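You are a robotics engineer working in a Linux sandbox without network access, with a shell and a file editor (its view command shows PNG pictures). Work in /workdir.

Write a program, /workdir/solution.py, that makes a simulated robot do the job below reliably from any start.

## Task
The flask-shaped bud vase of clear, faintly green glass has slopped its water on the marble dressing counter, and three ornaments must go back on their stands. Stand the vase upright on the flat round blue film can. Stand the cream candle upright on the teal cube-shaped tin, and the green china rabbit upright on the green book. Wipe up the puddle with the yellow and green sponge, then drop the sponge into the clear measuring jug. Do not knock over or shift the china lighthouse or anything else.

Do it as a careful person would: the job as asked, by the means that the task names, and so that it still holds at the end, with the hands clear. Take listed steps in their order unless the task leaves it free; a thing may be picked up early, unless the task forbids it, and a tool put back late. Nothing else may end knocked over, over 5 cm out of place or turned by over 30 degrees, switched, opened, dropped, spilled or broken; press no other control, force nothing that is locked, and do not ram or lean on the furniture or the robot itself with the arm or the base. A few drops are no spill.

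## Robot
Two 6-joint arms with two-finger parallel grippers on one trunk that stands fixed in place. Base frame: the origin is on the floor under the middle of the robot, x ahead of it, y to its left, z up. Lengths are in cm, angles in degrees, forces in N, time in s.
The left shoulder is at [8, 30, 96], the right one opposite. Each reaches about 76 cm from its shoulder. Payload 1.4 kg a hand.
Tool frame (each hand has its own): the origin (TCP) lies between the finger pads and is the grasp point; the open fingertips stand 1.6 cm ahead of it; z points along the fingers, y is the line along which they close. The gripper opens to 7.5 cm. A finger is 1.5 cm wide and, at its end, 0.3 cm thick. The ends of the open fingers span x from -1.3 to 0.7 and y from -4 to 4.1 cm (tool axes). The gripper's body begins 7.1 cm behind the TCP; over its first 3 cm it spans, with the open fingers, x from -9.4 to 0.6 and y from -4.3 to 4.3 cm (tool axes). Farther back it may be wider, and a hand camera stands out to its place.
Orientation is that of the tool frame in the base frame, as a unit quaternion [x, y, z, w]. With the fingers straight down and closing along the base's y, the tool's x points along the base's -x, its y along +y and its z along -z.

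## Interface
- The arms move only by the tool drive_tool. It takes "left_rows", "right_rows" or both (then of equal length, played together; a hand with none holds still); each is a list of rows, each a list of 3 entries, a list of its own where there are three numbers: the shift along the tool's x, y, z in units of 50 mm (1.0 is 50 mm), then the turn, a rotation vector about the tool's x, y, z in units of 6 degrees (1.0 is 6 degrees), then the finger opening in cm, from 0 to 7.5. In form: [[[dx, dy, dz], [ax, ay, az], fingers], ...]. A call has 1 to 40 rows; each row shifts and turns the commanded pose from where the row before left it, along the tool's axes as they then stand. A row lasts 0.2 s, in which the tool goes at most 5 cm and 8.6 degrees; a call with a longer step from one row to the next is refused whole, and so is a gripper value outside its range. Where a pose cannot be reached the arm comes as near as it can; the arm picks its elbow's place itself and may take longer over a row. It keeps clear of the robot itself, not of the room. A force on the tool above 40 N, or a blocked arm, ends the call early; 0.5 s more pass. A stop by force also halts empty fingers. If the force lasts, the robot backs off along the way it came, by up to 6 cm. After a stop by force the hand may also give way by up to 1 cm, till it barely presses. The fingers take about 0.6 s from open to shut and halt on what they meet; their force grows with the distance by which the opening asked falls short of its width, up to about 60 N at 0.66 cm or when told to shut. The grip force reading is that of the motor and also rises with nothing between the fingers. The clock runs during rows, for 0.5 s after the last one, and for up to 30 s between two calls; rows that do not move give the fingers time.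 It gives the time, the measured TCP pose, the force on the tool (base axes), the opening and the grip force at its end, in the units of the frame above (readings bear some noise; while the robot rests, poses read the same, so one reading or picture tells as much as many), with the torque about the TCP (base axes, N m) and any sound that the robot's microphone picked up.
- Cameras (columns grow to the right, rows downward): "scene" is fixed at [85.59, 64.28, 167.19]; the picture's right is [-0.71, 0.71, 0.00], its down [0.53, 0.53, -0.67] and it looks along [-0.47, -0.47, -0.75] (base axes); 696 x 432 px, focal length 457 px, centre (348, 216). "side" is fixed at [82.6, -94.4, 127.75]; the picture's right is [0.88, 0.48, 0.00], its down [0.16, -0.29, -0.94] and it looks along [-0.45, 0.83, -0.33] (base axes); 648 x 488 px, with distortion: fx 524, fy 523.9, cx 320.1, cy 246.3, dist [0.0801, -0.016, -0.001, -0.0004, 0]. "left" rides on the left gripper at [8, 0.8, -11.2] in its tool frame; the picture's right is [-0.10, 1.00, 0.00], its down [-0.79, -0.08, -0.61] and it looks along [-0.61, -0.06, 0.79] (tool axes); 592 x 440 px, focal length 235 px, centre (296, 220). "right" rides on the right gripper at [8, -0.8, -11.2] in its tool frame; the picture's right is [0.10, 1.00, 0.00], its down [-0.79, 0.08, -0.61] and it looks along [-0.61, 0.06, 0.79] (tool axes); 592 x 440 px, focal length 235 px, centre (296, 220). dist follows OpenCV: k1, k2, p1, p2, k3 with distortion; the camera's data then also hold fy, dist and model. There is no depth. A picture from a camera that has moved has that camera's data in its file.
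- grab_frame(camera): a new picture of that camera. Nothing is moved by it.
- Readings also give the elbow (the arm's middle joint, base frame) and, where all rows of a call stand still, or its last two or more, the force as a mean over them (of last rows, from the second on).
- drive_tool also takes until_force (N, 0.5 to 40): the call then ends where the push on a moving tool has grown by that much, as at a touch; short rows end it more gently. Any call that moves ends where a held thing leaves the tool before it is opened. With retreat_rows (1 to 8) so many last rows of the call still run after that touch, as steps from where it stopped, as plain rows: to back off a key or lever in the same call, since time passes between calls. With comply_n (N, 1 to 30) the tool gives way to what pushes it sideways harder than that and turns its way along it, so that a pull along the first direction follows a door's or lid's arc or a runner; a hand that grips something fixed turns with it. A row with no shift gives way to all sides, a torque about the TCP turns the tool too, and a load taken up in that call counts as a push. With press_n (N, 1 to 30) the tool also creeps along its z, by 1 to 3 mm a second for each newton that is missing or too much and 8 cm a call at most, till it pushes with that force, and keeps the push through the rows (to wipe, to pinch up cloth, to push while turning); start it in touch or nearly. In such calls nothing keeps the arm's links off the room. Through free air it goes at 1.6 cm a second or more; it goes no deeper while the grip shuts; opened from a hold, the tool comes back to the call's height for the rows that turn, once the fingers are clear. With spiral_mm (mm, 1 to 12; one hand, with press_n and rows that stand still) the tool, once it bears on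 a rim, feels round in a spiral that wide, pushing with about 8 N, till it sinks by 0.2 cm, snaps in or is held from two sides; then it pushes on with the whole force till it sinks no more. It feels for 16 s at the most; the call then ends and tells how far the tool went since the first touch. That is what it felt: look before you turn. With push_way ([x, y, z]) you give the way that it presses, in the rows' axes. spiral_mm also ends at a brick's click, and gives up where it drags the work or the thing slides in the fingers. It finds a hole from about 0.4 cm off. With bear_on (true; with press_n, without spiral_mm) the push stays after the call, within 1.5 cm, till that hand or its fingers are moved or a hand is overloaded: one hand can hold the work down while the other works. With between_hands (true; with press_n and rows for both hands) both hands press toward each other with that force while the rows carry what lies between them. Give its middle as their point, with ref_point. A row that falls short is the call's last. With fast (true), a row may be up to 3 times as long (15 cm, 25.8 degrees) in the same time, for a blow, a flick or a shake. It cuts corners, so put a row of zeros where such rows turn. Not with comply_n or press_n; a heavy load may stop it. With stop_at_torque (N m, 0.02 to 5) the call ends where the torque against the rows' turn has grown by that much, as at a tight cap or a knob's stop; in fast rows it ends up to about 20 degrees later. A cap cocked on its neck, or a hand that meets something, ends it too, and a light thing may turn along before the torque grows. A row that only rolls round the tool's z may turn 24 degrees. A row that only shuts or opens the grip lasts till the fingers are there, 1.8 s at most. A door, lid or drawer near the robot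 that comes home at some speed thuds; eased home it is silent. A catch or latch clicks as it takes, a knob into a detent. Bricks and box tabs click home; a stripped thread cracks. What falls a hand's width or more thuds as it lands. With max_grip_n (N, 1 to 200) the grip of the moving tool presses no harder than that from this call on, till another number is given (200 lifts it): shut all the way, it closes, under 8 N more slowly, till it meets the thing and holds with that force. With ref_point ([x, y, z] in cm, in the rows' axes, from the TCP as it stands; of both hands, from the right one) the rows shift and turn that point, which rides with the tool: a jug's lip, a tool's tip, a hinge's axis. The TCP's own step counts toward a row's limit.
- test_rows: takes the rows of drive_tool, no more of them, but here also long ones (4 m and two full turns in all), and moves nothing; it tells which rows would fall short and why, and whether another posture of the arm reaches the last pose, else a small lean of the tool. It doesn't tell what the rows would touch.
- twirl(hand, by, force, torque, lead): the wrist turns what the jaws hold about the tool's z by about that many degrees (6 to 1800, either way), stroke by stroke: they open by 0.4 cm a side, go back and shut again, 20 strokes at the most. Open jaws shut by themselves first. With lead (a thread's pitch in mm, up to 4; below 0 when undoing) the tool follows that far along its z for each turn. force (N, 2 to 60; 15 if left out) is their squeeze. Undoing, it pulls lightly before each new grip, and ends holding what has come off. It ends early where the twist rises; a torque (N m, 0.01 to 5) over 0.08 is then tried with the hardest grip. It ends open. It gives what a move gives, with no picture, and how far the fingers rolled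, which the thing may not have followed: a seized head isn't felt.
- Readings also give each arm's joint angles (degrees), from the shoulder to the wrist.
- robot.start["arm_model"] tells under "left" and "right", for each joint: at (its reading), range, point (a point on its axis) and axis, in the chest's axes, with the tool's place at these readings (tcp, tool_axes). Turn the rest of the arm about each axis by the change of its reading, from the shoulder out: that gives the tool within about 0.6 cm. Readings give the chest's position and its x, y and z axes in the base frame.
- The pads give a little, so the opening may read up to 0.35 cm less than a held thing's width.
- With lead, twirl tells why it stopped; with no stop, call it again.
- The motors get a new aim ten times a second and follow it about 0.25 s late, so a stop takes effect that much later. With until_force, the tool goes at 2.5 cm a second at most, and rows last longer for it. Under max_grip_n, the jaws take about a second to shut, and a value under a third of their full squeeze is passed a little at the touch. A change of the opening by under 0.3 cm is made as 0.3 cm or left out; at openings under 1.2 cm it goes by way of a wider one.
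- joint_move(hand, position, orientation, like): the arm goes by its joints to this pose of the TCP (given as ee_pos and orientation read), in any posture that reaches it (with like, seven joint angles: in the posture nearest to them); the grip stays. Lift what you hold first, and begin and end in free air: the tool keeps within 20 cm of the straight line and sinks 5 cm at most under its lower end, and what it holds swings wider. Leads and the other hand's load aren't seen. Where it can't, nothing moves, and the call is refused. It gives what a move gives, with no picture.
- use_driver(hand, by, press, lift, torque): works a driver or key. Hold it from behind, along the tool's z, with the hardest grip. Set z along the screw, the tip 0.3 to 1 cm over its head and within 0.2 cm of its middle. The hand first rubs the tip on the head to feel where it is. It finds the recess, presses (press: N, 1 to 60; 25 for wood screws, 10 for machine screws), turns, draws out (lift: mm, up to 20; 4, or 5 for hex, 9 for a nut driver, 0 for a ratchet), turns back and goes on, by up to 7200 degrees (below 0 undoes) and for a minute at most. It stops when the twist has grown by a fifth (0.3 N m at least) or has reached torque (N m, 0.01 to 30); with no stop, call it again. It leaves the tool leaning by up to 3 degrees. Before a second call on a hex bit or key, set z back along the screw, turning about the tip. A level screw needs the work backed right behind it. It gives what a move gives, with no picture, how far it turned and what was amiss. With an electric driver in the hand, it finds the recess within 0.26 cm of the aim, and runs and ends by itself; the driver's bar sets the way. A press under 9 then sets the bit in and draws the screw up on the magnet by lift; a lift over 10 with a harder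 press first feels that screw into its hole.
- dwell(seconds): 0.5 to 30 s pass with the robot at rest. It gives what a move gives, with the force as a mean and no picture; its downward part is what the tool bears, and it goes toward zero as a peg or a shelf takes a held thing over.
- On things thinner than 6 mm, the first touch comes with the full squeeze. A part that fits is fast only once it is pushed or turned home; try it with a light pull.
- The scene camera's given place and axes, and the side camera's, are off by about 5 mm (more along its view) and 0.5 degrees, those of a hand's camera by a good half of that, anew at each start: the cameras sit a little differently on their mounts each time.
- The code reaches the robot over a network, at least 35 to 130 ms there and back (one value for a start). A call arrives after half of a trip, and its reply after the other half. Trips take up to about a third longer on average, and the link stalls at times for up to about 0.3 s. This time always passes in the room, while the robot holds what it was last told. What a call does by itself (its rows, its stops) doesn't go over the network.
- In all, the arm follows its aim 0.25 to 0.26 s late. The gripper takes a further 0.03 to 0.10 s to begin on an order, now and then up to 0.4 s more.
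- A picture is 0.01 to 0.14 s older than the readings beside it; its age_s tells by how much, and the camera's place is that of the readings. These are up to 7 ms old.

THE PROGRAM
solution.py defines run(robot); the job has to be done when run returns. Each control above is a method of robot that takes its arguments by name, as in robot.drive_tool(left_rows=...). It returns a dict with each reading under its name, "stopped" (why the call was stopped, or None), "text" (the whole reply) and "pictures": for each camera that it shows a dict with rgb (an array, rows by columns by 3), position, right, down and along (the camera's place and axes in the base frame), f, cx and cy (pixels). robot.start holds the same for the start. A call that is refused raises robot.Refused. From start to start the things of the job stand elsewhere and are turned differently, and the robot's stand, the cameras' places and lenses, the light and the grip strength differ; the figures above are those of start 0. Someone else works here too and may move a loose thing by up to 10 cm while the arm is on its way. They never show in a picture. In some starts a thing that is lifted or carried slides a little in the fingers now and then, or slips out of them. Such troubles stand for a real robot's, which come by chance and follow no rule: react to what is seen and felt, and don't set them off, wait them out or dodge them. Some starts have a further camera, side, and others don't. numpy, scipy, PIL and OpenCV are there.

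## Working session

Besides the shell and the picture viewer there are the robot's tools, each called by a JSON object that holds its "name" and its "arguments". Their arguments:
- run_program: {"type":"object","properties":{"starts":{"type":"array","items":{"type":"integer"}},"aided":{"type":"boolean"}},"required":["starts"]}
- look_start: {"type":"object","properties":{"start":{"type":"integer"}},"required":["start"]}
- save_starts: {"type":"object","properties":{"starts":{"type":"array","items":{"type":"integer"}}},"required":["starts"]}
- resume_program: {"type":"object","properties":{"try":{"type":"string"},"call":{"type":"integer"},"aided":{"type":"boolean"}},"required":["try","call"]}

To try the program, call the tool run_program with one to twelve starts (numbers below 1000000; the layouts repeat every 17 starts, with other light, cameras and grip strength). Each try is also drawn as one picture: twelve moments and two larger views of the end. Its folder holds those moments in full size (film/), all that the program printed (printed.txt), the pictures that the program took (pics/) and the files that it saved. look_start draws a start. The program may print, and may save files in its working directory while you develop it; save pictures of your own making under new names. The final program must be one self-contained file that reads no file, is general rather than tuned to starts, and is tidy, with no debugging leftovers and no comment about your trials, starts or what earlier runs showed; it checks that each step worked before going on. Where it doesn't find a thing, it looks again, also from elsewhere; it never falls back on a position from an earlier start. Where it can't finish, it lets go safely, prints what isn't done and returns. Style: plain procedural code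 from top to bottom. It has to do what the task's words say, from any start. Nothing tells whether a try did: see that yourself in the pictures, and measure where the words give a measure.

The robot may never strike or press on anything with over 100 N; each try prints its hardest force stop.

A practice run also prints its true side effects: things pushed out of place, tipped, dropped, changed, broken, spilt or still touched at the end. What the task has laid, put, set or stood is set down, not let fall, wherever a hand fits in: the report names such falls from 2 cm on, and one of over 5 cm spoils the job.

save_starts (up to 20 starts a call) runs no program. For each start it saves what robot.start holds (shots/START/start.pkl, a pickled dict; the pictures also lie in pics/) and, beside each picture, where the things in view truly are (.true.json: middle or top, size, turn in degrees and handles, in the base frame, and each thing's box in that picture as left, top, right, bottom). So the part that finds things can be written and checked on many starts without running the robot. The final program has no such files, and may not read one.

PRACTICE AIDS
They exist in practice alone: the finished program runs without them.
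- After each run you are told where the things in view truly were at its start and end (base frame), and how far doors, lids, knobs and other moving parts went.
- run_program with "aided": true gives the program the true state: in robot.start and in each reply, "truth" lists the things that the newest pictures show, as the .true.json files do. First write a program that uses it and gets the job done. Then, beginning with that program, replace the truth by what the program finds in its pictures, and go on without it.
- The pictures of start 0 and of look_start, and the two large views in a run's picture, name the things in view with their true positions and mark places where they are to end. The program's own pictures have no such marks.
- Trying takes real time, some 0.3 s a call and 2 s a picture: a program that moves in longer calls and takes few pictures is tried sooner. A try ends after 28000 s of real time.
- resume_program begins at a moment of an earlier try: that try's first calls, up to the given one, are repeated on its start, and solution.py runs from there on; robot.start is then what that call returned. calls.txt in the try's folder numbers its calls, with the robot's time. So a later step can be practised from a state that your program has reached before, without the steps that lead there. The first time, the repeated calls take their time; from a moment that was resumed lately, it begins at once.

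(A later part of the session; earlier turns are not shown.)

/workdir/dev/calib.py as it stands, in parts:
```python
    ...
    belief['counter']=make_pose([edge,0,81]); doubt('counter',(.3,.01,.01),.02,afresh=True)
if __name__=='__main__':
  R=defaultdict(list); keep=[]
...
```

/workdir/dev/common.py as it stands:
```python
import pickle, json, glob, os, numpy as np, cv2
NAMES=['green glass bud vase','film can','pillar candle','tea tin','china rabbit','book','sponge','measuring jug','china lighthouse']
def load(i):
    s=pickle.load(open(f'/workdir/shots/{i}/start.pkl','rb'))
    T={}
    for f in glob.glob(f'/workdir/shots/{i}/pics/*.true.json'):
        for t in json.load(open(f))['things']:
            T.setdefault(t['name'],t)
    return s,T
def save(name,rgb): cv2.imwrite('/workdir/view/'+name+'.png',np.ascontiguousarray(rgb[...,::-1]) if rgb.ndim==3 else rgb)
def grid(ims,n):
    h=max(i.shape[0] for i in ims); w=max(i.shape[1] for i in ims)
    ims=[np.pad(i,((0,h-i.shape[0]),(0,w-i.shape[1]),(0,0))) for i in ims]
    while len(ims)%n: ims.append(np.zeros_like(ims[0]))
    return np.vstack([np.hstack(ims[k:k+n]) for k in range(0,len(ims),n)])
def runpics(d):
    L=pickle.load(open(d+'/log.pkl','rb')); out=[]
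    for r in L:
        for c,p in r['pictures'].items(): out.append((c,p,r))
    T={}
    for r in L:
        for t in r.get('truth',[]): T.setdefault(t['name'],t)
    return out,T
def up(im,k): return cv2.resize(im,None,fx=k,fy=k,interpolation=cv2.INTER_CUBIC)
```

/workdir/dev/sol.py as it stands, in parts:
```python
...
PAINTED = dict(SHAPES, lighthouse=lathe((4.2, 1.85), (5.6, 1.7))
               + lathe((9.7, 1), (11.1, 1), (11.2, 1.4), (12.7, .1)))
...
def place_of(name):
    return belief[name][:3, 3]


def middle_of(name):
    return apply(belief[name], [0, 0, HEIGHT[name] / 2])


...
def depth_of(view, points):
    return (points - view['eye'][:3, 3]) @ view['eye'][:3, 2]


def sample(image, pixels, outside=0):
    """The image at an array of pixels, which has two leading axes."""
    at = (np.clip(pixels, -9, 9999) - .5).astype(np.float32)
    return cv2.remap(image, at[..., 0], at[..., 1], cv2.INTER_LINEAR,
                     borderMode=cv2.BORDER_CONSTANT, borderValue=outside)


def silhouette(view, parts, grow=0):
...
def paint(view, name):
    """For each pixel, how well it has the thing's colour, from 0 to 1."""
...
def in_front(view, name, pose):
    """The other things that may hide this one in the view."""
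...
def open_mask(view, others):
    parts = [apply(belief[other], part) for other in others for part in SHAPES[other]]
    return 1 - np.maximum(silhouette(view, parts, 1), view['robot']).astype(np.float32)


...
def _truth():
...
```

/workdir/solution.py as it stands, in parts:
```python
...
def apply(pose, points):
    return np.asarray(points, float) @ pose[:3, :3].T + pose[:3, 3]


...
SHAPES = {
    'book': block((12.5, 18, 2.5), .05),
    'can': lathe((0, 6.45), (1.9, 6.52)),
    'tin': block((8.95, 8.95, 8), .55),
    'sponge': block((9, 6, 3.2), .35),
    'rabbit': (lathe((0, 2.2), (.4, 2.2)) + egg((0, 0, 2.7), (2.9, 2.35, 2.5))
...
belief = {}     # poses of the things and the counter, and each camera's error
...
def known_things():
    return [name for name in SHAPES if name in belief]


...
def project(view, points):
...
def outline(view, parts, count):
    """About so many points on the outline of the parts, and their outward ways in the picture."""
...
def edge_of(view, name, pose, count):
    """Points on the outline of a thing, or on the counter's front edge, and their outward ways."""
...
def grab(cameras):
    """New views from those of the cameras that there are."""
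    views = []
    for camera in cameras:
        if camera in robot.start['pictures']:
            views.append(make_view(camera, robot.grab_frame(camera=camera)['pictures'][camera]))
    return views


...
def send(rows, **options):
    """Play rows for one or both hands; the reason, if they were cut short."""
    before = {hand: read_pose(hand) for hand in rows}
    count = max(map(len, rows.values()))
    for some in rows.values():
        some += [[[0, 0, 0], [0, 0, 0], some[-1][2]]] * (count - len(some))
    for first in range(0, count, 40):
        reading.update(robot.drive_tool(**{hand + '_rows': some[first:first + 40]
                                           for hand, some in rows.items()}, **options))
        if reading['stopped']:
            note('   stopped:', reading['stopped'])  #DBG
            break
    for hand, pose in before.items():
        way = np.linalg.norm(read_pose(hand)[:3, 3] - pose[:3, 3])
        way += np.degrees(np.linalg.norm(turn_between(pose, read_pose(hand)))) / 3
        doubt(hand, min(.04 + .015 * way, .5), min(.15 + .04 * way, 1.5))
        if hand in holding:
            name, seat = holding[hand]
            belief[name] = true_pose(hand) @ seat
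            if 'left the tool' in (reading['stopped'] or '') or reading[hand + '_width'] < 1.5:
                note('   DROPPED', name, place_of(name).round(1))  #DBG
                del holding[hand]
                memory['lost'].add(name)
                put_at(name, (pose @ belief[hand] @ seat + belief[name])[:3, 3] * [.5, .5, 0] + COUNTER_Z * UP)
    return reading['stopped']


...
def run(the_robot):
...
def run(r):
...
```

```bash
cd /workdir; ls runs/007_start0; grep -n "PLAN sponge" runs/007_start0/notes.txt | head -2; awk '/PLAN sponge/{c++} c==1' runs/007_start0/notes.txt | cut -c1-190; echo; awk '/PLAN sponge/{c++} c==1' runs/007_start2/notes.txt | cut -c1-190; echo;  awk '/PLAN candle/{c++} c>=1' runs/007_start0/notes.txt | head -24 | cut -c1-200
```

```text
calls.txt
film
film.png
log.pkl
notes.txt
pics
printed.txt
solution.py
90:[140] PLAN sponge left cost 2.5 heading 28 tilt 0 
103:[163] PLAN sponge left cost 2.5 heading 29 tilt 0 
[140] PLAN sponge left cost 2.5 heading 28 tilt 0 
[140]    travel left [40.3 20.3 92.5] worst 0.0
[143]    follow rabbit was 0.08/0.51 new 0.49/0.52 [ 6.3  7.2 -2.5]
[143]   look lesc  book:0.6 can:0.9 tin:0.6 spon:1.0 rabb:0.3[,7.,,5.8,-2.5] vase:0.5 cand:0.5 ligh:0.7 jug:0.8 | [0.3 0.4 0.9] [ 4.5 -3.1  1.7]
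[149]   look le  can:1.0 spon:1.0 vase:0.2 | [0.  0.4 1.1] [ 4.7 -3.4  1.4]
[153]   look le  can:1.0 spon:1.0 | [-0.1  0.3  1. ] [ 4.7 -3.3  1.4]
[155]   look le  can:1.0 spon:1.0 | [-0.2  0.3  0.9] [ 4.6 -2.9  1.5]
[155]    before grip [40.24 20.28 83.62] w 7.49 g 0.1 F [-1.9, 1.0, 1.6] 
[156]    gripped [40.14 20.26 83.58] w 3.31 g 9.0 F [0.7, 0.1, 2.6] 
[158]    travel left [ 26.  32. 106.] worst 0.4
[163]    follow rabbit was -0.13/2.87 new -0.12/2.20 [10.7 -3.7 -0. ]
[163]   look leriscsi  book:0.7 can:0.9 tin:0.9 spon:0.9 rabb:-0.1[,7.,,5.8,-2.5] vase:0.6 cand:0.5 ligh:0.6 jug:0.7 NO-rabbit | [0.2 0.3 0.2] [ 1.1 -2.7  1.9]
[163]    puddle [40.  4. 81.] core 0.87 area 50.625

[162] PLAN sponge left cost 4.6 heading -22 tilt 14 
[162]    travel left [50.4 26.6 92.1] worst 0.0
[165]    follow rabbit was 0.31/1.00 new 0.11/1.21 [ 8.7  8.  -2.5]
[165]   look lesc  book:0.4[-4.3,-6.8,-0.,] can:1.0 tin:0.8 spon:1.0[-0.7,0.6,-0.1] rabb:0.3 vase:0.4 cand:0.5 ligh:0.6 jug:0.8 | [1.2 0.2 0.5] [-0.5  2.2 -3.6]
[169]   look le  can:0.9 tin:0.9 spon:1.0[-0.9,0.6,-0.1] ligh:0.8 | [1.4 0.2 0.7] [-0.8  1.1 -3.8]
[172]   look le  can:1.0 tin:0.9 spon:1.0[-1.,,0.6,-0.1] ligh:1.0 | [1.4 0.2 0.8] [-1.   0.7 -3.8]
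[175]   look le  tin:0.9 spon:1.0[-1.,,0.6,-0.1] | [1.3 0.2 0.7] [-1.   1.1 -4. ]
[175]    before grip [51.97 25.79 83.38] w 7.45 g 0.1 F [-0.2, 0.4, 1.7] 
[176]    gripped [51.99 25.78 83.38] w 3.43 g 8.8 F [0.3, 0.5, 2.9] 
[178]    travel left [ 26.  32. 106.] worst 0.1
[183]   look leriscsi  book:0.5[-4.3,-6.9,-0.,] can:0.9 tin:0.6 spon:0.9[-0.9,0.5,-0.1] rabb:0.5 vase:0.5 cand:0.6 ligh:0.7 jug:0.7 | [1.6 0.1 0.7] [-0.   2.3 -3.8]
[183]    puddle [49.5  4.  81. ] core 0.76 area 44.5625

[42] PLAN candle right cost 0.0 heading 0 tilt 28 
[42]    travel right [ 38.7 -14.1  97.4] worst 0.0
[45]   look risc  book:0.8 can:0.8 tin:0.8 spon:1.0 rabb:0.4 vase:0.5 cand:0.5 ligh:0.6 jug:0.9 | [ 0.3 -0.6  0.1] [ 1.2  2.8 -1.6]
[48]   look ri  book:0.9 can:0.9 tin:0.9 rabb:0.4 vase:0.8 cand:0.7 ligh:0.5 | [ 0.5 -0.6  0.2] [ 1.   2.3 -1.8]
[50]   look ri  can:0.8 tin:0.9 rabb:0.6 vase:0.7 cand:0.7 ligh:0.5 | [ 0.5 -0.6  0.2] [ 0.8  2.3 -1.7]
[52]   look ri  can:0.9 tin:1.0 vase:0.6 cand:0.6 | [ 0.4 -0.5  0.2] [ 0.9  2.5 -1.8]
[52]    before grip [ 43.93 -14.23  87.26] w 7.49 g 0.0 F [-1.0, -0.1, 2.3] 
[53]    gripped [ 43.93 -14.27  87.12] w 5.15 g 22.9 F [-1.6, -0.5, 1.6] 
[55]    lifted [ 43.88 -14.35  90.65] w 5.15 g 22.1 F [1.7, 1.4, -4.0] true [44.3, -14.3, 89.4] tilt 1 foot [84.4, 94.5]
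[56]   look ri  can:0.9 tin:0.9 vase:0.7 cand:0.7[,0.6,0.1,-0.8] | [ 0.5 -0.6  0.2] [ 0.8  2.9 -1.7] lean 2
[56]    travel right [ 52.7 -29.1  99.5] worst 0.0
[57]    stopped: stopped in row 5 (right hand): the held thing left the tool; the commanded pose is now the measured one
[57]    DROPPED candle [ 45.8 -20.1  91.5]
[57]    over [ 44.16 -20.5   98.39] w 2.77 g 0.0 F [-4.8, -1.0, -3.1] 
[58]    travel right [ 26. -32. 106.] worst 0.0
[62]   look riscsi  book:0.8 can:0.8 tin:0.8 spon:0.8 rabb:0.6 vase:0.6 cand:0.7 ligh:0.5 jug:0.7 | [ 0.3 -0.1 -0.1] [-1.   2.9 -0.3]
[62] PLAN candle right cost 0.2 heading 10 tilt 28 
[62]    travel right [ 39.  -17.9  97.4] worst 0.0
[65]   look risc  book:0.8 can:0.8 tin:0.8 spon:0.9 rabb:0.4 vase:0.6 cand:0.6 ligh:0.6 jug:0.8 | [ 0.5 -0.6  0.1] [ 0.4  3.  -1.1]
[69]   look ri  can:0.8 tin:0.9 rabb:0.5 vase:0.8 cand:0.8 ligh:0.4 | [ 0.5 -0.5  0.2] [ 0.2  2.6 -1.4]
[71]   look ri  can:0.8 tin:0.9 rabb:0.5 vase:0.7 cand:0.7 ligh:0.4 | [ 0.5 -0.5  0.2] [ 0.2  2.9 -1.4]
[73]   look ri  can:0.9 tin:1.0 vase:0.7 cand:0.6 ligh:1.0 | [ 0.5 -0.4  0.2] [ 0.2  2.9 -1.4]
[73]    before grip [ 44.22 -17.17  87.26] w 7.45 g 0.1 F [-3.2, -0.1, 1.1] 
[74]    gripped [ 44.27 -17.13  87.26] w 5.11 g 22.5 F [0.2, 0.4, 2.8] 
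```

```bash
cd /workdir; grep -E "look leriscsi|follow|PLAN|DROP|locate|stopped" runs/007_start2/notes.txt | cut -c1-190 | head -32; echo; grep -E "follow|PLAN|DROP|locate|stopped|eased|gripped" runs/007_start1/notes.txt runs/007_start10/notes.txt -h | cut -c1-170 | head -70
cat > dev/replay.py <<'E'
"""replay.py RUN CALL [CALL..]: replays a run with its own solution.py, draws looks that end at these calls."""
import sys, pickle, importlib.util, numpy as np, cv2
sys.path.insert(0,'/workdir/dev')
import common as C
class Stop(BaseException): pass
class Replay:
    class Refused(Exception): pass
    def __init__(s,log,last=1e9): s.log=log; s.k=0; s.start=log[0][2]; s.last=last
    def nxt(s,name,**k):
        s.k+=1
        if s.k>=len(s.log) or s.k>s.last: raise Stop()
        n,a,r=s.log[s.k]
        if n!=name or a.get('camera')!=k.get('camera'): print('DIVERGED at',s.k); raise Stop()
        if isinstance(r,str): raise s.Refused(r)
        return r
    def drive_tool(s,**k): return s.nxt('drive_tool',**k)
    def grab_frame(s,**k): return s.nxt('grab_frame',**k)
    def joint_move(s,**k): return s.nxt('joint_move',**k)
    def dwell(s,**k): return s.nxt('dwell',**k)
def module(path):
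    sp=importlib.util.spec_from_file_location('m',path); m=importlib.util.module_from_spec(sp); sp.loader.exec_module(m); return m
def overlay(m,view,k=1):
    im=cv2.resize(view['rgb'],None,fx=k,fy=k,interpolation=cv2.INTER_CUBIC)
    for n in ['counter']+m.known_things():
        pts,nr=m.edge_of(view,n,m.belief[n],60*k) if n=='counter' else m.outline(view,[m.apply(m.belief[n],p) for p in m.SHAPES[n]],70*k)
        for u in m.project(view,pts)*k:
            if 0<=u[0]<im.shape[1] and 0<=u[1]<im.shape[0]: im[int(u[1]),int(u[0])]=(255,0,0)
    return im
def play(run,last,hook,path=None):
    m=module(path or f'/workdir/runs/{run}/solution.py'); log=pickle.load(open(f'/workdir/runs/{run}/log.pkl','rb'))
    m._HOOK.append(lambda views: hook(m,len(m._LOG)-1,views))
    out=sys.stdout
    try: m.run(Replay(log,last))
    except Stop: pass
    sys.stdout=out
    return m
if __name__=='__main__':
    want={}
    for a in sys.argv[2:]:
        k,_,c=a.partition(':'); want[int(k)]=c
    ims=[]
    def hook(m,k,views):
        if k in want: ims.extend(overlay(m,v)[:440,:640] for v in views if not want[k] or v['camera'][:2] in want[k])
    play(sys.argv[1],max(want),hook)
    C.save('a',C.grid(ims,2))
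E
```

```text
[7]   look leriscsi  book:0.7 can:0.8 tin:0.7 spon:0.9 rabb:0.7 vase:0.7 cand:0.6 ligh:0.6 jug:0.7 | [1.3 0.7 0.1] [-1.7  2.7 -3.5]
[7] PLAN vase left cost 0.7 heading -20 tilt 49 
[31]    follow tin was 0.39/2.05 new 0.41/2.45 [ 0.4  0.2 -0. ]
[46] PLAN candle right cost 0.6 heading -60 tilt 42 
[49]    follow candle was 0.37/2.00 new 0.33/2.00 [ 0.6 -0.6  0. ]
[55]    follow candle was 0.23/1.00 new 0.23/1.00 [-0.1  0.1  0. ]
[57]    follow candle was 0.38/1.00 new 0.34/1.00 [ 0.6 -0.9  0. ]
[62]    stopped: stopped in row 9 (right hand): the held thing left the tool; the commanded pose is now the measured one
[62]    DROPPED candle [ 53.7 -21.7  93.6]
[67] PLAN candle right cost 0.6 heading -53 tilt 42 
[70]    follow candle was 0.30/1.95 new 0.28/1.98 [ 0.4 -0.4 -0. ]
[100] PLAN rabbit right cost 2.7 heading -46 tilt 35 
[104]    follow candle was 0.39/1.14 new -0.35/1.11 [ 8.2 -2.3 -8.1]
[108]    follow book was 0.20/0.42 new 0.55/0.84 [0.4 0.  0. ]
[118] PLAN rabbit right cost 2.7 heading -30 tilt 35 
[121]    follow candle was 0.30/1.21 new -0.45/1.07 [10.6 -1.8 -8.1]
[126]    follow book was 0.38/0.82 new 0.70/0.78 [ 5.  -6.2 -0.1]
[138]    follow book was -0.04/1.98 new 0.37/2.64 [-9.7  0.3 -0. ]
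[143]    follow tin was 0.36/1.77 new 0.43/1.75 [ 0.3 -1.4 -0. ]
[147]    follow book was -0.30/0.69 new -0.13/0.15 [11.  -8.9  0. ]
[162]   look leriscsi  book:0.5[-4.3,-6.8,-0.,] can:0.9 tin:0.7 spon:0.9 rabb:0.5 vase:0.5 cand:0.5 ligh:0.7 jug:0.7 | [1.3 0.8 0.3] [-1.8  2.6 -3.2]
[162] PLAN sponge left cost 4.6 heading -22 tilt 14 
[165]    follow rabbit was 0.31/1.00 new 0.11/1.21 [ 8.7  8.  -2.5]
[183]   look leriscsi  book:0.5[-4.3,-6.9,-0.,] can:0.9 tin:0.6 spon:0.9[-0.9,0.5,-0.1] rabb:0.5 vase:0.5 cand:0.6 ligh:0.7 jug:0.7 | [1.6 0.1 0.7] [-0.   2.3 -3.8]
[183] PLAN sponge left cost 5.2 heading -24 tilt 14 
[186]    follow rabbit was 0.31/1.00 new 0.08/1.36 [ 8.7  7.7 -2.5]
[201]   look leriscsi  book:0.5[-4.3,-6.9,-0.,] can:0.9 tin:0.6 spon:0.9[-0.9,0.5,-0.1] rabb:0.5 vase:0.5 cand:0.6 ligh:0.7 jug:0.7 | [1.6 0.1 0.7] [-0.   2.3 -3.7]
[201] PLAN sponge left cost 5.2 heading -24 tilt 14 
[205]    follow rabbit was 0.31/1.00 new 0.10/1.31 [ 8.4  7.4 -2.5]
[227]   look leriscsi  book:0.5[-4.3,-7.,-0.,] can:0.9 tin:0.7 spon:0.9[-0.8,0.6,-0.1] rabb:0.5 vase:0.5 cand:0.6 ligh:0.6 jug:0.7 | [1.5 0.1 0.7] [ 0.1  2.4 -3.8]
[227] PLAN sponge left cost 4.8 heading -25 tilt 14 
[230]    follow rabbit was 0.31/1.00 new 0.04/1.42 [ 8.   6.6 -2.5]

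[7] PLAN vase left cost 1.6 heading -30 tilt 56 
[11]    follow rabbit was 0.39/1.20 new 0.42/1.14 [-0.3  0.   0. ]
[20]    follow book was -0.29/0.52 new 0.76/0.60 [  8.4 -11.3   0. ]
[23]    gripped [62.85  2.76 89.49] w 3.48 g 25.6 F [1.3, 1.3, 0.5] 
[30]    follow book was -0.51/1.61 new 0.71/1.90 [-9.6 11.7 -0. ]
[37]    eased [64.3  22.84 91.47] w 3.46 g 23.6 F [-2.2, -0.7, -1.0] true [64.3, 22.7, 89.6] tilt 4 foot [82.8, 96.4]
[43]    follow vase was 0.37/3.00 new -0.25/2.84 [-2.7  9.8 -1.9]
[43] PLAN candle right cost 0.4 heading 10 tilt 42 
[54]    gripped [47.23 -9.3  87.44] w 5.0 g 21.4 F [-2.2, -0.1, 0.9] 
[68]    eased [ 63.2  -24.98  95.53] w 5.0 g 20.9 F [-5.6, -0.4, -2.5] true [63.1, -24.6, 94.1] tilt 1 foot [89.0, 99.1]
[74] PLAN rabbit right cost 5.3 heading 70 tilt 35 
[89]    gripped [ 50.39 -23.53  83.84] w 4.78 g 26.5 F [-1.2, -0.3, -0.2] 
[103]    eased [ 53.32 -43.54  86.21] w 4.76 g 25.7 F [-1.4, 0.1, 2.5] true [53.2, -43.1, 88.6] tilt 0 foot [83.5, 93.6]
[109]    follow rabbit was 0.16/2.56 new -0.06/2.15 [ 3.   6.8 -2.5]
[114]    follow rabbit was 0.16/3.63 new -0.03/3.32 [ 1.   7.8 -2.5]
[114] PLAN sponge left cost 3.4 heading 54 tilt 7 
[117]    follow rabbit was 0.11/1.00 new 0.25/0.88 [ 5.6  6.4 -2.5]
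[117]    follow vase was 0.38/2.00 new -0.03/1.84 [ 8.8  1.3 -1.9]
[121]    follow vase was 0.37/0.78 new 0.42/0.74 [13.2  1.6 -1.9]
[129]    gripped [48.96 27.83 84.  ] w 3.12 g 8.7 F [-1.9, -0.2, 1.0] 
[136]    follow rabbit was 0.19/3.45 new -0.09/3.00 [-7.  -3.  -2.5]
[136] PLAN sponge left cost 3.2 heading 54 tilt 0 
[140]    follow rabbit was 0.12/1.00 new 0.22/0.82 [ 6.   6.8 -2.5]
[140]    follow vase was 0.37/2.00 new -0.09/1.94 [ 9.8  1.  -1.9]
[143]    follow vase was 0.32/0.73 new 0.39/0.60 [10.4  0.3 -1.9]
[148]    follow vase was 0.29/0.55 new 0.40/0.42 [13.2  2.7 -1.9]
[152]    gripped [48.94 27.79 83.75] w 3.22 g 9.4 F [-0.6, 0.8, 1.7] 
[159]    follow rabbit was 0.18/3.08 new -0.09/3.00 [-7.  -3.  -2.5]
[159] PLAN sponge left cost 3.6 heading 54 tilt 0 
[162]    follow rabbit was 0.12/1.00 new 0.23/0.82 [ 6.   6.8 -2.5]
[162]    follow vase was 0.39/1.96 new -0.06/1.94 [ 9.4  1.  -1.8]
[172]    follow vase was 0.37/0.75 new 0.35/0.66 [ 9.   0.6 -1.8]
[174]    follow vase was 0.34/0.56 new 0.37/0.45 [12.9  2.4 -1.8]
[178]    gripped [48.85 27.71 83.36] w 3.58 g 9.2 F [-0.9, 0.5, 2.2] 
[185]    follow rabbit was 0.20/3.59 new -0.09/3.00 [-7.  -3.  -2.4]
[185] PLAN sponge left cost 3.9 heading 54 tilt 0 
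[189]    follow rabbit was 0.13/1.00 new 0.26/1.00 [ 5.1  4.8 -2.4]
[189]    follow vase was 0.39/2.00 new -0.08/1.94 [ 9.4  1.  -1.8]
[191]    follow vase was 0.34/0.74 new 0.39/0.63 [ 8.4  0.  -1.8]
[193]    follow vase was 0.32/0.56 new 0.42/0.45 [12.9  2.4 -1.8]
[200]    gripped [48.98 27.76 84.42] w 2.64 g 9.5 F [-1.2, -0.3, 1.5] 
[207]    follow rabbit was 0.20/3.54 new -0.09/3.00 [-7.3 -2.7 -2.4]
[7] PLAN vase right cost 1.2 heading 10 tilt 49 [52.1394424  8.        81.       ]
[19]    gripped [ 64.82 -11.95  89.55] w 3.53 g 22.5 F [0.0, -0.3, 0.5] 
[36]    eased [52.73  8.74 91.34] w 3.37 g 24.9 F [-2.5, -2.3, 4.4] true [52.4, 8.1, 87.7] tilt 5 foot [80.9, 94.6]
[42] PLAN vase left cost 0.8 heading -21 tilt 49 
[45]    follow vase was -0.01/2.00 new 0.68/2.00 [ 3.7 -1.7 -0. ]
[49]    follow vase was 0.27/2.04 new 0.71/2.00 [ 1.6 -0.7  0.1]
[49] PLAN vase left cost 0.9 heading -41 tilt 49 
[64]    gripped [58.98  4.49 89.76] w 3.51 g 24.7 F [-0.6, 0.8, 0.9] 
[80]    eased [65.49 16.77 91.64] w 3.5 g 23.6 F [-0.2, -0.5, -2.7] true [65.2, 17.1, 89.5] tilt 1 foot [82.9, 96.1]
[86] PLAN candle right cost 1.4 heading 10 tilt 49 
[97]    gripped [52.4  -4.41 87.22] w 5.12 g 25.0 F [-3.0, -2.5, 0.6] 
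[108]    follow lighthouse was 0.28/1.00 new 0.51/1.00 [-0.7 -1.7  0. ]
[112]    eased [ 66.44 -23.53  95.25] w 5.12 g 25.3 F [0.8, 0.2, -3.7] true [66.2, -23.3, 94.1] tilt 1 foot [89.0, 99.1]
[118]    follow lighthouse was -0.02/1.72 new 0.55/1.60 [0.7 1.7 0. ]
[118] PLAN rabbit right cost 4.6 heading -39 tilt 35 
[121]    follow vase was 0.36/1.00 new -0.19/1.00 [-10.9   3.1  -1.9]
[139]    gripped [ 56.02 -20.24  84.17] w 4.8 g 25.3 F [1.8, 0.6, 1.1] 
[156]    eased [ 58.23 -43.34  86.43] w 4.8 g 25.5 F [-1.4, 1.0, 1.2] true [58.1, -42.6, 88.6] tilt 1 foot [83.5, 93.7]
[162]    follow rabbit was 0.24/2.34 new 0.04/2.25 [ 5.1 -2.4 -2.5]
[167]    follow rabbit was 0.30/3.34 new 0.02/3.37 [-2.1  6.8 -2.5]
[167] PLAN sponge left cost 5.2 heading 30 tilt 14 
[170]    follow book was 0.34/0.43 new 0.43/0.88 [-2.9 -4.3 -0. ]
[170]    follow rabbit was 0.23/1.00 new 0.26/0.98 [-1.6  7.8 -2.5]
[170]    follow vase was 0.38/1.01 new -0.47/1.63 [ 6.6  9.6 -1.9]
[178]    gripped [49.13 20.63 83.4 ] w 3.42 g 9.0 F [-1.7, 0.2, 2.0] 
[185]    follow rabbit was 0.29/3.28 new 0.04/3.38 [-2.1  6.8 -2.5]
[185] PLAN sponge left cost 5.5 heading 31 tilt 14 
[188]    follow book was 0.34/0.43 new 0.43/0.88 [-2.9 -4.3 -0. ]
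```

```bash
cd /workdir/dev; python3 replay.py 007_start2 55 108:ri 126 138 | tail -3
```

```text
(no output)
```

View /workdir/view/a.png

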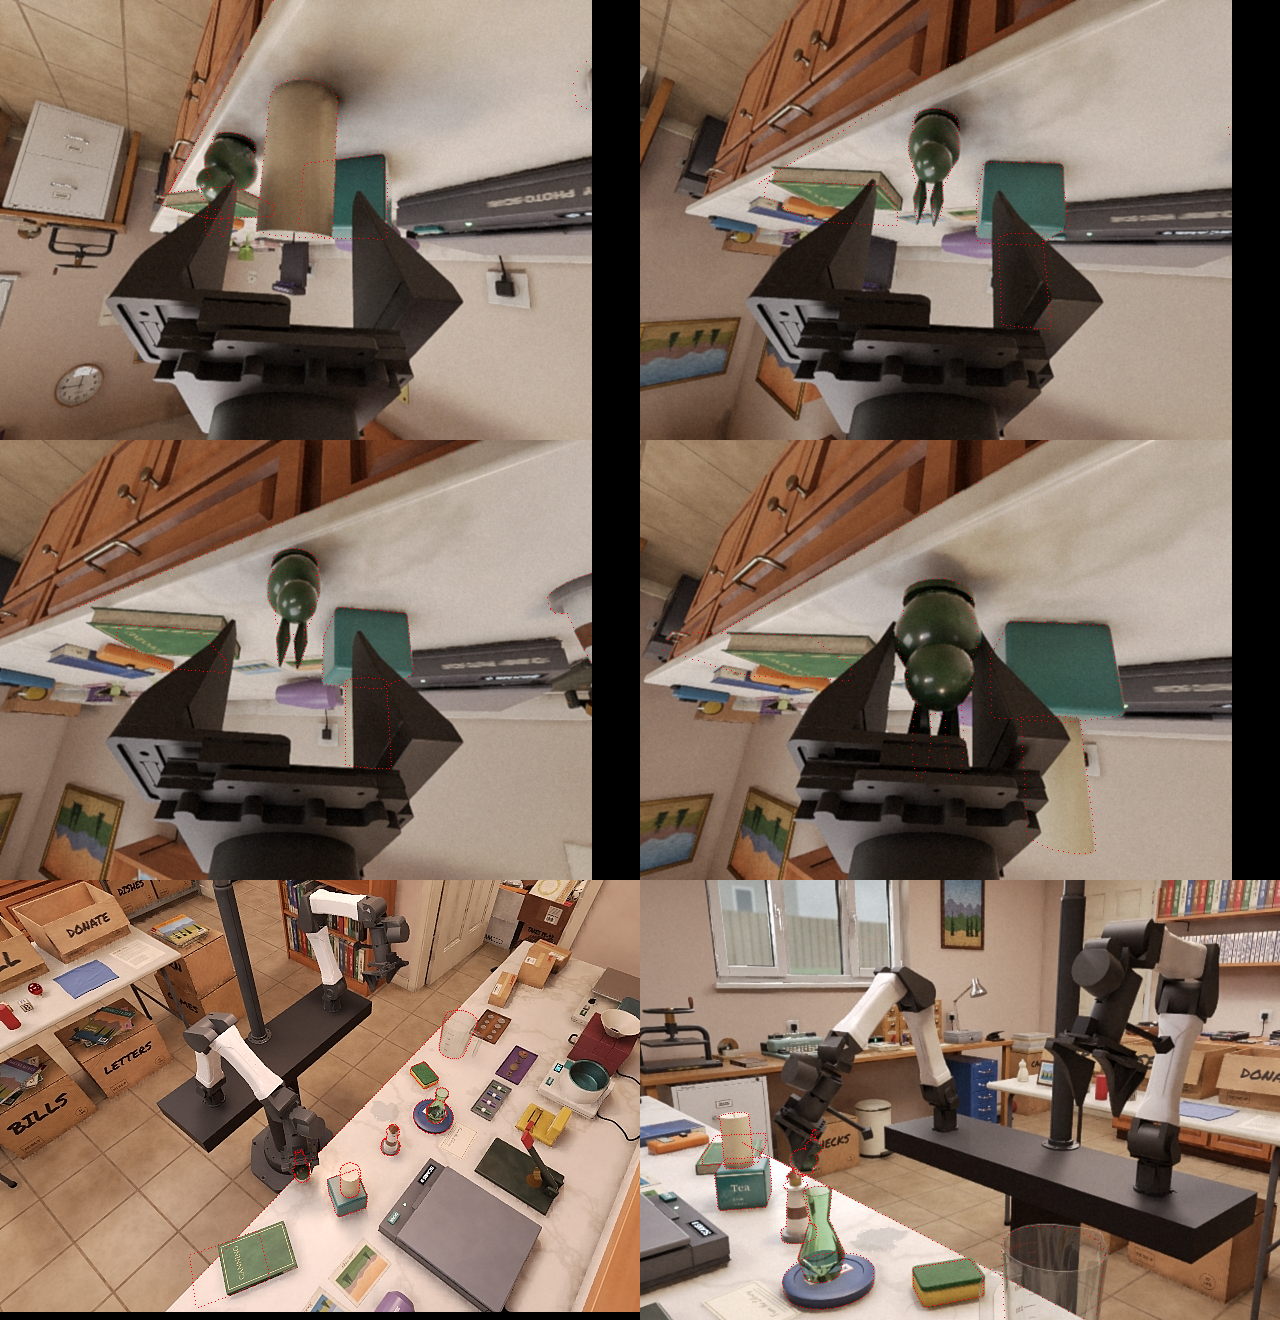

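```bash
cd /workdir/dev; cat > events.py <<'E'
"""events.py RUN..: true moves of things outside the fingers, and slips."""
import sys, pickle, numpy as np
KEY=dict(zip(['green glass bud vase','film can','pillar candle','tea tin','china rabbit','book','sponge','measuring jug','china lighthouse'],['vase','can','candle','tin','rabbit','book','sponge','jug','lighthouse']))
for run in sys.argv[1:]:
    log=pickle.load(open(f'/workdir/runs/{run}/log.pkl','rb')); last={}; rd={}; print(run)
    for k,(n,a,r) in enumerate(log):
        if not isinstance(r,dict): continue
        rd.update(r)
        if r.get('stopped'): print('  ',k,r['stopped'][:70])
        for t in r.get('truth') or []:
            nm=KEY.get(t['name'])
            if not nm: continue
            c=np.array(t['centre']); d=min((np.linalg.norm(c-rd[h+'_ee_pos']),rd[h+'_width']) for h in('left','right'))
            held=d[0]<6 and 1.5<d[1]<6.5
            if nm in last and not held and (np.linalg.norm(c-last[nm][0])>.6 or abs(t.get('tilt',0)-last[nm][3])>8):
                print('  ',k,nm,'was held' if last[nm][1] else 'MOVED',last[nm][0],'(call %d)'%last[nm][2],'->',c,'tilt',t.get('tilt'),'yaw',last[nm][4],t.get('yaw'),'hand at %.0f'%d[0])
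            last[nm]=(c,held,k,t.get('tilt',0),t.get('yaw'))
E
python3 events.py 007_start0 007_start1 007_start2 007_start10 006_start0 2>&1 | tail -30; sed -n '/\[1[0-9][0-9]\]/p' ../runs/007_start2/notes.txt | head -14 | cut -c1-180
```

```text
007_start0
   57 stopped in row 5 (right hand): the held thing left the tool; the comma
   57 candle was held [ 44.3 -14.3  89.4] (call 56) -> [ 44.7 -17.   86. ] tilt 0 yaw -179.0 -178.0 hand at 13
007_start1
007_start2
   41 vase was held [65.  12.  89.7] (call 40) -> [65.8 11.4 89.4] tilt 0 yaw 103.0 99.0 hand at 4
   62 stopped in row 9 (right hand): the held thing left the tool; the comma
   62 candle was held [ 48.7 -21.5  89.5] (call 61) -> [ 51.7 -21.4  86. ] tilt 0 yaw -166.0 -159.0 hand at 13
007_start10
   43 vase MOVED [52.1  8.3 87.5] (call 42) -> [56.5  5.9 87.5] tilt 0 yaw 179.0 -180.0 hand at 17
   45 vase MOVED [57.   5.6 87.5] (call 44) -> [58.   5.1 87.5] tilt 0 yaw -180.0 -180.0 hand at 19
   46 vase MOVED [58.   5.1 87.5] (call 45) -> [58.7  4.7 87.5] tilt 0 yaw -180.0 -179.0 hand at 46
   180 sponge MOVED [49.9 21.3 82.7] (call 179) -> [49.7 20.2 82.7] tilt None yaw None None hand at 7
   199 sponge MOVED [49.7 20.3 82.7] (call 198) -> [49.6 18.7 82.7] tilt None yaw None None hand at 7
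   241 sponge MOVED [49.6 19.  82.7] (call 240) -> [49.6 17.7 82.7] tilt None yaw None None hand at 7
Traceback (most recent call last):
  File "/workdir/dev/events.py", line 5, in <module>
    log=pickle.load(open(f'/workdir/runs/{run}/log.pkl','rb')); last={}; rd={}; print(run)
                    ~~~~^^^^^^^^^^^^^^^^^^^^^^^^^^^^^^^^^^^^^
FileNotFoundError: [Errno 2] No such file or directory: '/workdir/runs/006_start0/log.pkl'
[100]   look riscsi  book:0.7 can:0.9 tin:0.5 spon:0.8 rabb:0.6 vase:0.6 cand:0.5 ligh:0.7 jug:0.7 | [ 1.2 -0.3 -0.7] [ 1.9 -0.3 -1.9]
[100] PLAN rabbit right cost 2.7 heading -46 tilt 35 
[100]    travel right [ 40.5 -25.2  94.6] worst 0.0
[104]    follow candle was 0.39/1.14 new -0.35/1.11 [ 8.2 -2.3 -8.1]
[104]   look risc  book:0.8 can:0.9 tin:0.8 spon:1.0 rabb:0.8 vase:0.5 cand:0.4 ligh:0.6 jug:0.7 | [-0.4 -0.7 -0.5] [-1.   2.1  0. ]
[108]    follow book was 0.20/0.42 new 0.55/0.84 [0.4 0.  0. ]
[108]   look ri  book:0.6 tin:0.8 rabb:0.7 | [-0.6 -0.5 -0.8] [-0.9  3.3 -0.1]
[113]   look ri  book:0.6 tin:0.6 rabb:0.7 | [-0.4 -0.7 -0.3] [-2.4  3.8 -1.2]
[114]    travel right [ 26. -32. 106.] worst 0.0
[118]   look riscsi  book:0.7 can:0.9 tin:0.5 spon:0.8 rabb:0.6 vase:0.6 cand:0.5 ligh:0.7 jug:0.7 | [ 0.7 -0.2 -1.1] [ 2.   0.2 -1.8]
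[118] PLAN rabbit right cost 2.7 heading -30 tilt 35 
[118]    travel right [ 39.4 -27.   94.6] worst 0.0
[121]    follow candle was 0.30/1.21 new -0.45/1.07 [10.6 -1.8 -8.1]
[121]   look risc  book:0.7 can:0.9 tin:0.8 spon:1.0 rabb:0.8 vase:0.5 cand:0.3 ligh:0.6 jug:0.7 | [ 0.6 -0.6 -0.9] [ 1.5 -1.7 -1.4]
```

```bash
cd /workdir/dev; cat > gather2.py <<'E'
import sys,pickle,numpy as np,cv2
from replay import *
S={}
def hook(m,k,views):
    T=m._truth(); names=[n for n in m.known_things() if n in T]
    E={n:m.middle_of(n)-T[n] for n in names}; med=np.median(list(E.values()),0)
    for v in views:
        for n in names:
            if np.linalg.norm(E[n]-med)>.7 or n=='jug': continue
            parts=[m.apply(m.belief[n],p) for p in m.PAINTED[n]]
            if n=='book': parts=[p*[1,1,0]+[0,0,83.5] for p in parts]
            if min(m.depth_of(v,p).min() for p in parts)<2: continue
            sil=m.silhouette(v,parts); vis=m.open_mask(v,m.in_front(v,n,m.belief[n]))>.5
            inn=(cv2.erode(sil,np.ones((3,3),np.uint8))>0)&vis
            out=(cv2.dilate(sil,np.ones((13,13),np.uint8))>0)&(cv2.dilate(sil,np.ones((5,5),np.uint8))==0)&(m.open_mask(v,[o for o in names if o!=n])>.5)
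            if inn.sum()<40 or out.sum()<40: continue
            r=np.random.default_rng(k); a=v['colour'][inn]; b=v['colour'][out]
            near=np.linalg.norm(v['eye'][:3,3]-m.place_of(n))<28
            S.setdefault((n,'near' if near else 'far'),[]).append((a[r.integers(len(a),size=60)],b[r.integers(len(b),size=60)]))
for run in sys.argv[1:]: play(run,1e9,hook)
pickle.dump(S,open('stats2.pkl','wb'))
E
time python3 gather2.py 007_start0 007_start1 007_start2 007_start10 >/dev/null; cat > t.py <<'E'
import pickle,numpy as np, sol
S=pickle.load(open('stats2.pkl','rb'))
for (n,w),L in sorted(S.items()):
    a=np.vstack([x[0] for x in L]); b=np.vstack([x[1] for x in L])
    def hsl(c): return np.degrees(np.arctan2(c[:,1],c[:,0]))%360,np.hypot(c[:,0],c[:,1]),c[:,2]
    def p(c): return sol.paint({'colour':c[None],'paint':{}},n).mean()
    q=[5,25,50,75,95]; h,s,l=hsl(a)
    print(n,w,len(L),'hue',np.percentile(h,q).round(),'sat',np.percentile(s,q).round(2),'light',np.percentile(l,q).round(2),'in %.2f out %.2f'%(p(a),p(b)))
E
python3 t.py
```

```text
book far 223 hue [215. 220. 224. 233. 246.] sat [0.2  0.28 0.33 0.4  0.45] light [-0.88 -0.71 -0.62 -0.52 -0.31] in 0.96 out 0.06
book near 6 hue [218. 223. 226. 230. 263.] sat [0.31 0.4  0.44 0.47 0.49] light [-1.19 -0.94 -0.8  -0.7  -0.3 ] in 0.94 out 0.05
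can far 297 hue [ 79. 103. 109. 113. 117.] sat [0.1  0.21 0.31 0.38 0.45] light [-1.31 -0.88 -0.71 -0.56 -0.34] in 0.91 out 0.00
can near 36 hue [ 96. 108. 113. 116. 121.] sat [0.07 0.34 0.4  0.43 0.49] light [-1.18 -0.84 -0.69 -0.62 -0.28] in 0.93 out 0.00
candle far 226 hue [264. 279. 287. 294. 302.] sat [0.03 0.06 0.13 0.2  0.24] light [-0.54 -0.36 -0.25 -0.12  0.04] in 0.73 out 0.03
candle near 60 hue [267. 286. 293. 300. 307.] sat [0.06 0.11 0.17 0.21 0.27] light [-0.79 -0.4  -0.28 -0.19 -0.03] in 0.78 out 0.07
lighthouse far 251 hue [148. 303. 323. 327. 335.] sat [0.02 0.11 0.32 0.47 0.64] light [-1.17 -0.96 -0.76 -0.35 -0.09] in 0.62 out 0.02
lighthouse near 23 hue [114. 290. 322. 326. 334.] sat [0.02 0.22 0.42 0.55 0.81] light [-1.37 -1.06 -0.88 -0.57 -0.02] in 0.74 out 0.04
rabbit far 150 hue [206. 227. 237. 249. 278.] sat [0.08 0.19 0.28 0.36 0.5 ] light [-1.68 -1.17 -0.95 -0.7  -0.24] in 0.80 out 0.01
rabbit near 49 hue [181. 226. 237. 251. 280.] sat [0.08 0.2  0.3  0.4  0.56] light [-2.15 -1.35 -1.05 -0.8  -0.25] in 0.82 out 0.06
sponge far 221 hue [222. 226. 231. 275. 286.] sat [0.24 0.41 0.55 0.62 0.74] light [-1.32 -0.94 -0.79 -0.54 -0.37] in 0.87 out 0.00
sponge near 67 hue [214. 217. 220. 224. 278.] sat [0.41 0.55 0.61 0.66 0.71] light [-1.53 -1.25 -1.04 -0.89 -0.37] in 0.99 out 0.00
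tin far 296 hue [172. 176. 181. 187. 205.] sat [0.09 0.27 0.38 0.46 0.58] light [-1.18 -0.94 -0.79 -0.54 -0.25] in 0.85 out 0.00
tin near 31 hue [170. 175. 180. 186. 215.] sat [0.11 0.28 0.42 0.51 0.64] light [-1.29 -0.93 -0.76 -0.6  -0.3 ] in 0.87 out 0.01
vase far 257 hue [197. 227. 235. 248. 279.] sat [0.09 0.19 0.27 0.34 0.42] light [-1.29 -0.88 -0.6  -0.41 -0.17] in 0.67 out 0.00
vase near 48 hue [189. 222. 233. 242. 271.] sat [0.1  0.22 0.3  0.37 0.42] light [-1.25 -0.96 -0.61 -0.4  -0.23] in 0.62 out 0.01
real	4m11.173s
user	4m8.607s
sys	0m5.048s
```

```bash
cd /workdir/dev; awk '/PLAN sponge/{c++} c==1' ../runs/007_start10/notes.txt | cut -c1-170; python3 replay.py 007_start10 170:le 173 175 177 | tail -3; python3 - <<'E'
import pickle
log=pickle.load(open('/workdir/runs/007_start10/log.pkl','rb'))
for k in range(171,181):
    n,a,r=log[k]
    print(k,n,r.get('left_ee_pos'),r.get('left_width'),r.get('left_contact_force'),[ (t['centre'],t['top_z']) for t in r['truth'] if t['name']=='sponge'])
print(log[178][2]['text'])
E
```

```text
[167] PLAN sponge left cost 5.2 heading 30 tilt 14 
[167]    travel left [47.6 19.5 92.1] worst 0.4
[170]    follow book was 0.34/0.43 new 0.43/0.88 [-2.9 -4.3 -0. ]
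[170]    follow rabbit was 0.23/1.00 new 0.26/0.98 [-1.6  7.8 -2.5]
[170]    follow vase was 0.38/1.01 new -0.47/1.63 [ 6.6  9.6 -1.9]
[170]   look lesc  book:0.3 can:0.9 tin:0.6 spon:1.0 rabb:0.2 vase:0.4 cand:0.5 ligh:0.7 jug:0.7 | [0.5 0.1 0.9] [ 3.6 -2.  -2.3]
[173]   look le  can:1.0 spon:1.0 jug:0.8 | [ 0.4 -0.1  0.9] [ 3.7 -2.  -2.4]
[175]   look le  can:1.0 spon:1.0 jug:0.7 | [ 0.3 -0.1  0.8] [ 3.6 -2.  -2.4]
[177]   look le  spon:1.0 | [ 0.1 -0.2  0.6] [ 3.3 -1.8 -2.3]
[177]    before grip [49.13 20.58 83.52] w 7.5 g 0.0 F [-2.8, -0.1, 2.3] 
[178]    gripped [49.13 20.63 83.4 ] w 3.42 g 9.0 F [-1.7, 0.2, 2.0] 
[180]    travel left [ 26.  32. 106.] worst 0.1
[185]    follow rabbit was 0.29/3.28 new 0.04/3.38 [-2.1  6.8 -2.5]
[185]   look leriscsi  book:0.7 can:0.8 tin:0.8 spon:0.7 rabb:0.3 vase:0.5 cand:0.5 ligh:0.6 jug:0.7 | [ 0.3  0.2 -0.2] [ 1.5 -1.6 -1.7]
[185]    puddle [ 67.9 -28.3  81. ] core 0.36 area 2164.5625
171 drive_tool [48.47, 19.67, 89.38] 7.5 [-6.5, 0.9, -0.8] [([50.0, 21.0, 82.7], 84.2)]
172 drive_tool [48.69, 19.8, 89.24] 7.5 [0.7, -0.6, 1.7] [([50.0, 21.0, 82.7], 84.2)]
173 grab_frame None None None [([50.0, 21.0, 82.7], 84.2)]
174 drive_tool [48.8, 20.39, 86.8] 7.5 [4.4, -2.2, 1.8] [([50.0, 21.0, 82.7], 84.2)]
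175 grab_frame None None None [([50.0, 21.0, 82.7], 84.2)]
176 drive_tool [49.06, 20.71, 84.17] 7.5 [-2.8, -0.1, 2.3] [([50.0, 21.0, 82.7], 84.2)]
177 grab_frame None None None [([50.0, 21.0, 82.7], 84.2)]
178 drive_tool [49.06, 20.76, 84.05] 3.42 [-1.7, 0.2, 2.0] [([49.9, 21.3, 82.7], 84.3)]
179 drive_tool [49.06, 20.77, 84.05] 7.5 [-1.9, 0.3, 1.1] [([49.9, 21.3, 82.7], 84.2)]
180 drive_tool [47.48, 20.15, 89.19] 7.5 [-5.9, 2.3, -3.8] [([49.7, 20.2, 82.7], 84.2)]
time: 217.6
left_ee_pos: [49.06, 20.76, 84.05]
left_orientation: [-0.253, 0.961, 0.064, 0.092]
left_contact_force: [-1.7, 0.2, 2.0]
left_mean force: [-2.34, -0.05, 1.61]
left_wrist_torque: [-0.03, -0.05, 0.01]
left_width: 3.42
left_grasp_force: 9.0
left_joint angles: [12.6, 44.0, 0.0, 74.5, 55.4, 101.4, 41.5]
left_elbow: [25.9, 25.49, 115.01]
right_ee_pos: [25.41, -31.32, 106.59]
right_orientation: [-0.096, 0.976, 0.003, 0.197]
right_contact_force: [0.2, -0.1, -0.9]
right_mean force: [0.32, -0.38, -0.81]
right_wrist_torque: [-0.02, -0.01, -0.03]
right_width: 7.5
right_grasp_force: 0.1
right_joint angles: [-4.1, -24.0, 0.0, 103.6, 78.1, 85.9, -14.6]
right_elbow: [-2.71, -29.4, 120.1]
left joints allow a turn about the tool's z of: [160.0, -70.0]
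chest position: [0.01, 0.01, 96.02]
chest axes: [[1.0, 0.0, 0.0001], [0.0, 1.0, 0.0], [-0.0001, 0.0, 1.0]]
```

View /workdir/view/a.png

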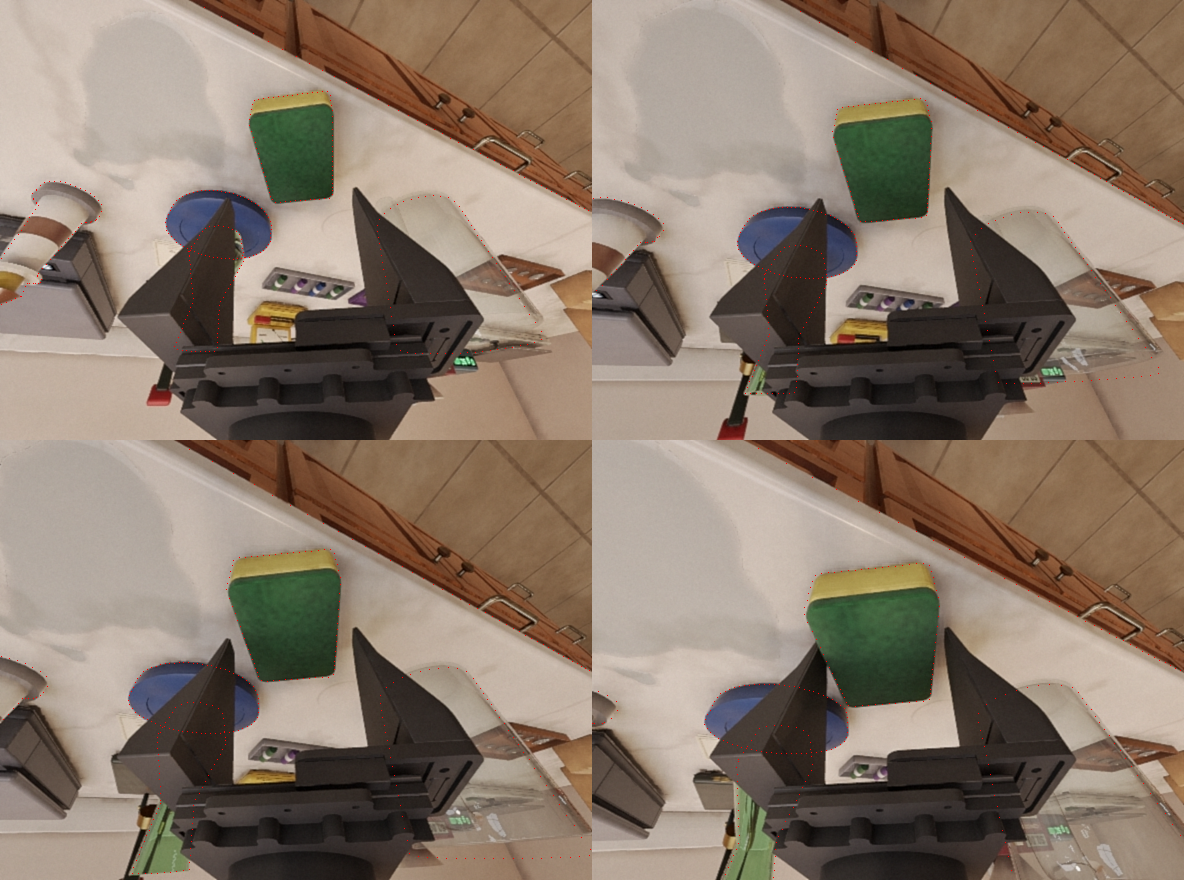

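```bash
cd /workdir/dev; cat > t_rect.py <<'E'
import sys
from replay import *
ims=[]; want=list(map(int,sys.argv[3:])); cam=sys.argv[2]
def hook(m,k,views):
    if k in want:
        for v in views:
            if v['camera'][:2] in cam:
                f=m.place_of('counter')[0]
                xs=np.arange(f+26,f-1,-.13); ys=np.arange(26,-12,-.13)
                pts=m.grid(xs,ys,[81]).reshape(len(xs),len(ys),3)
                im=m.sample(v['rgb'].astype(np.float32),m.project(v,pts))
                w=np.percentile(im.reshape(-1,3),70,axis=0)
                im=np.clip((im/w-.6)*480,0,255).astype(np.uint8); cv2.putText(im,f"{k}{v['camera'][:2]}",(3,14),0,.5,(255,0,0)); ims.append(im)
play(sys.argv[1],max(want),hook)
C.save('a',C.grid(ims,4))
E
grep -E "look ..*sc" ../runs/007_start10/notes.txt | cut -d']' -f1 | tr -d '[' | tr '\n' ' '; python3 t_rect.py 007_start10 sc 7 42 45 49 86 118 167 185 >/dev/null
```

```text
7 11 26 42 45 49 52 72 86 89 105 118 121 147 162 167 170 185 188 204 207 224 227 246 
```

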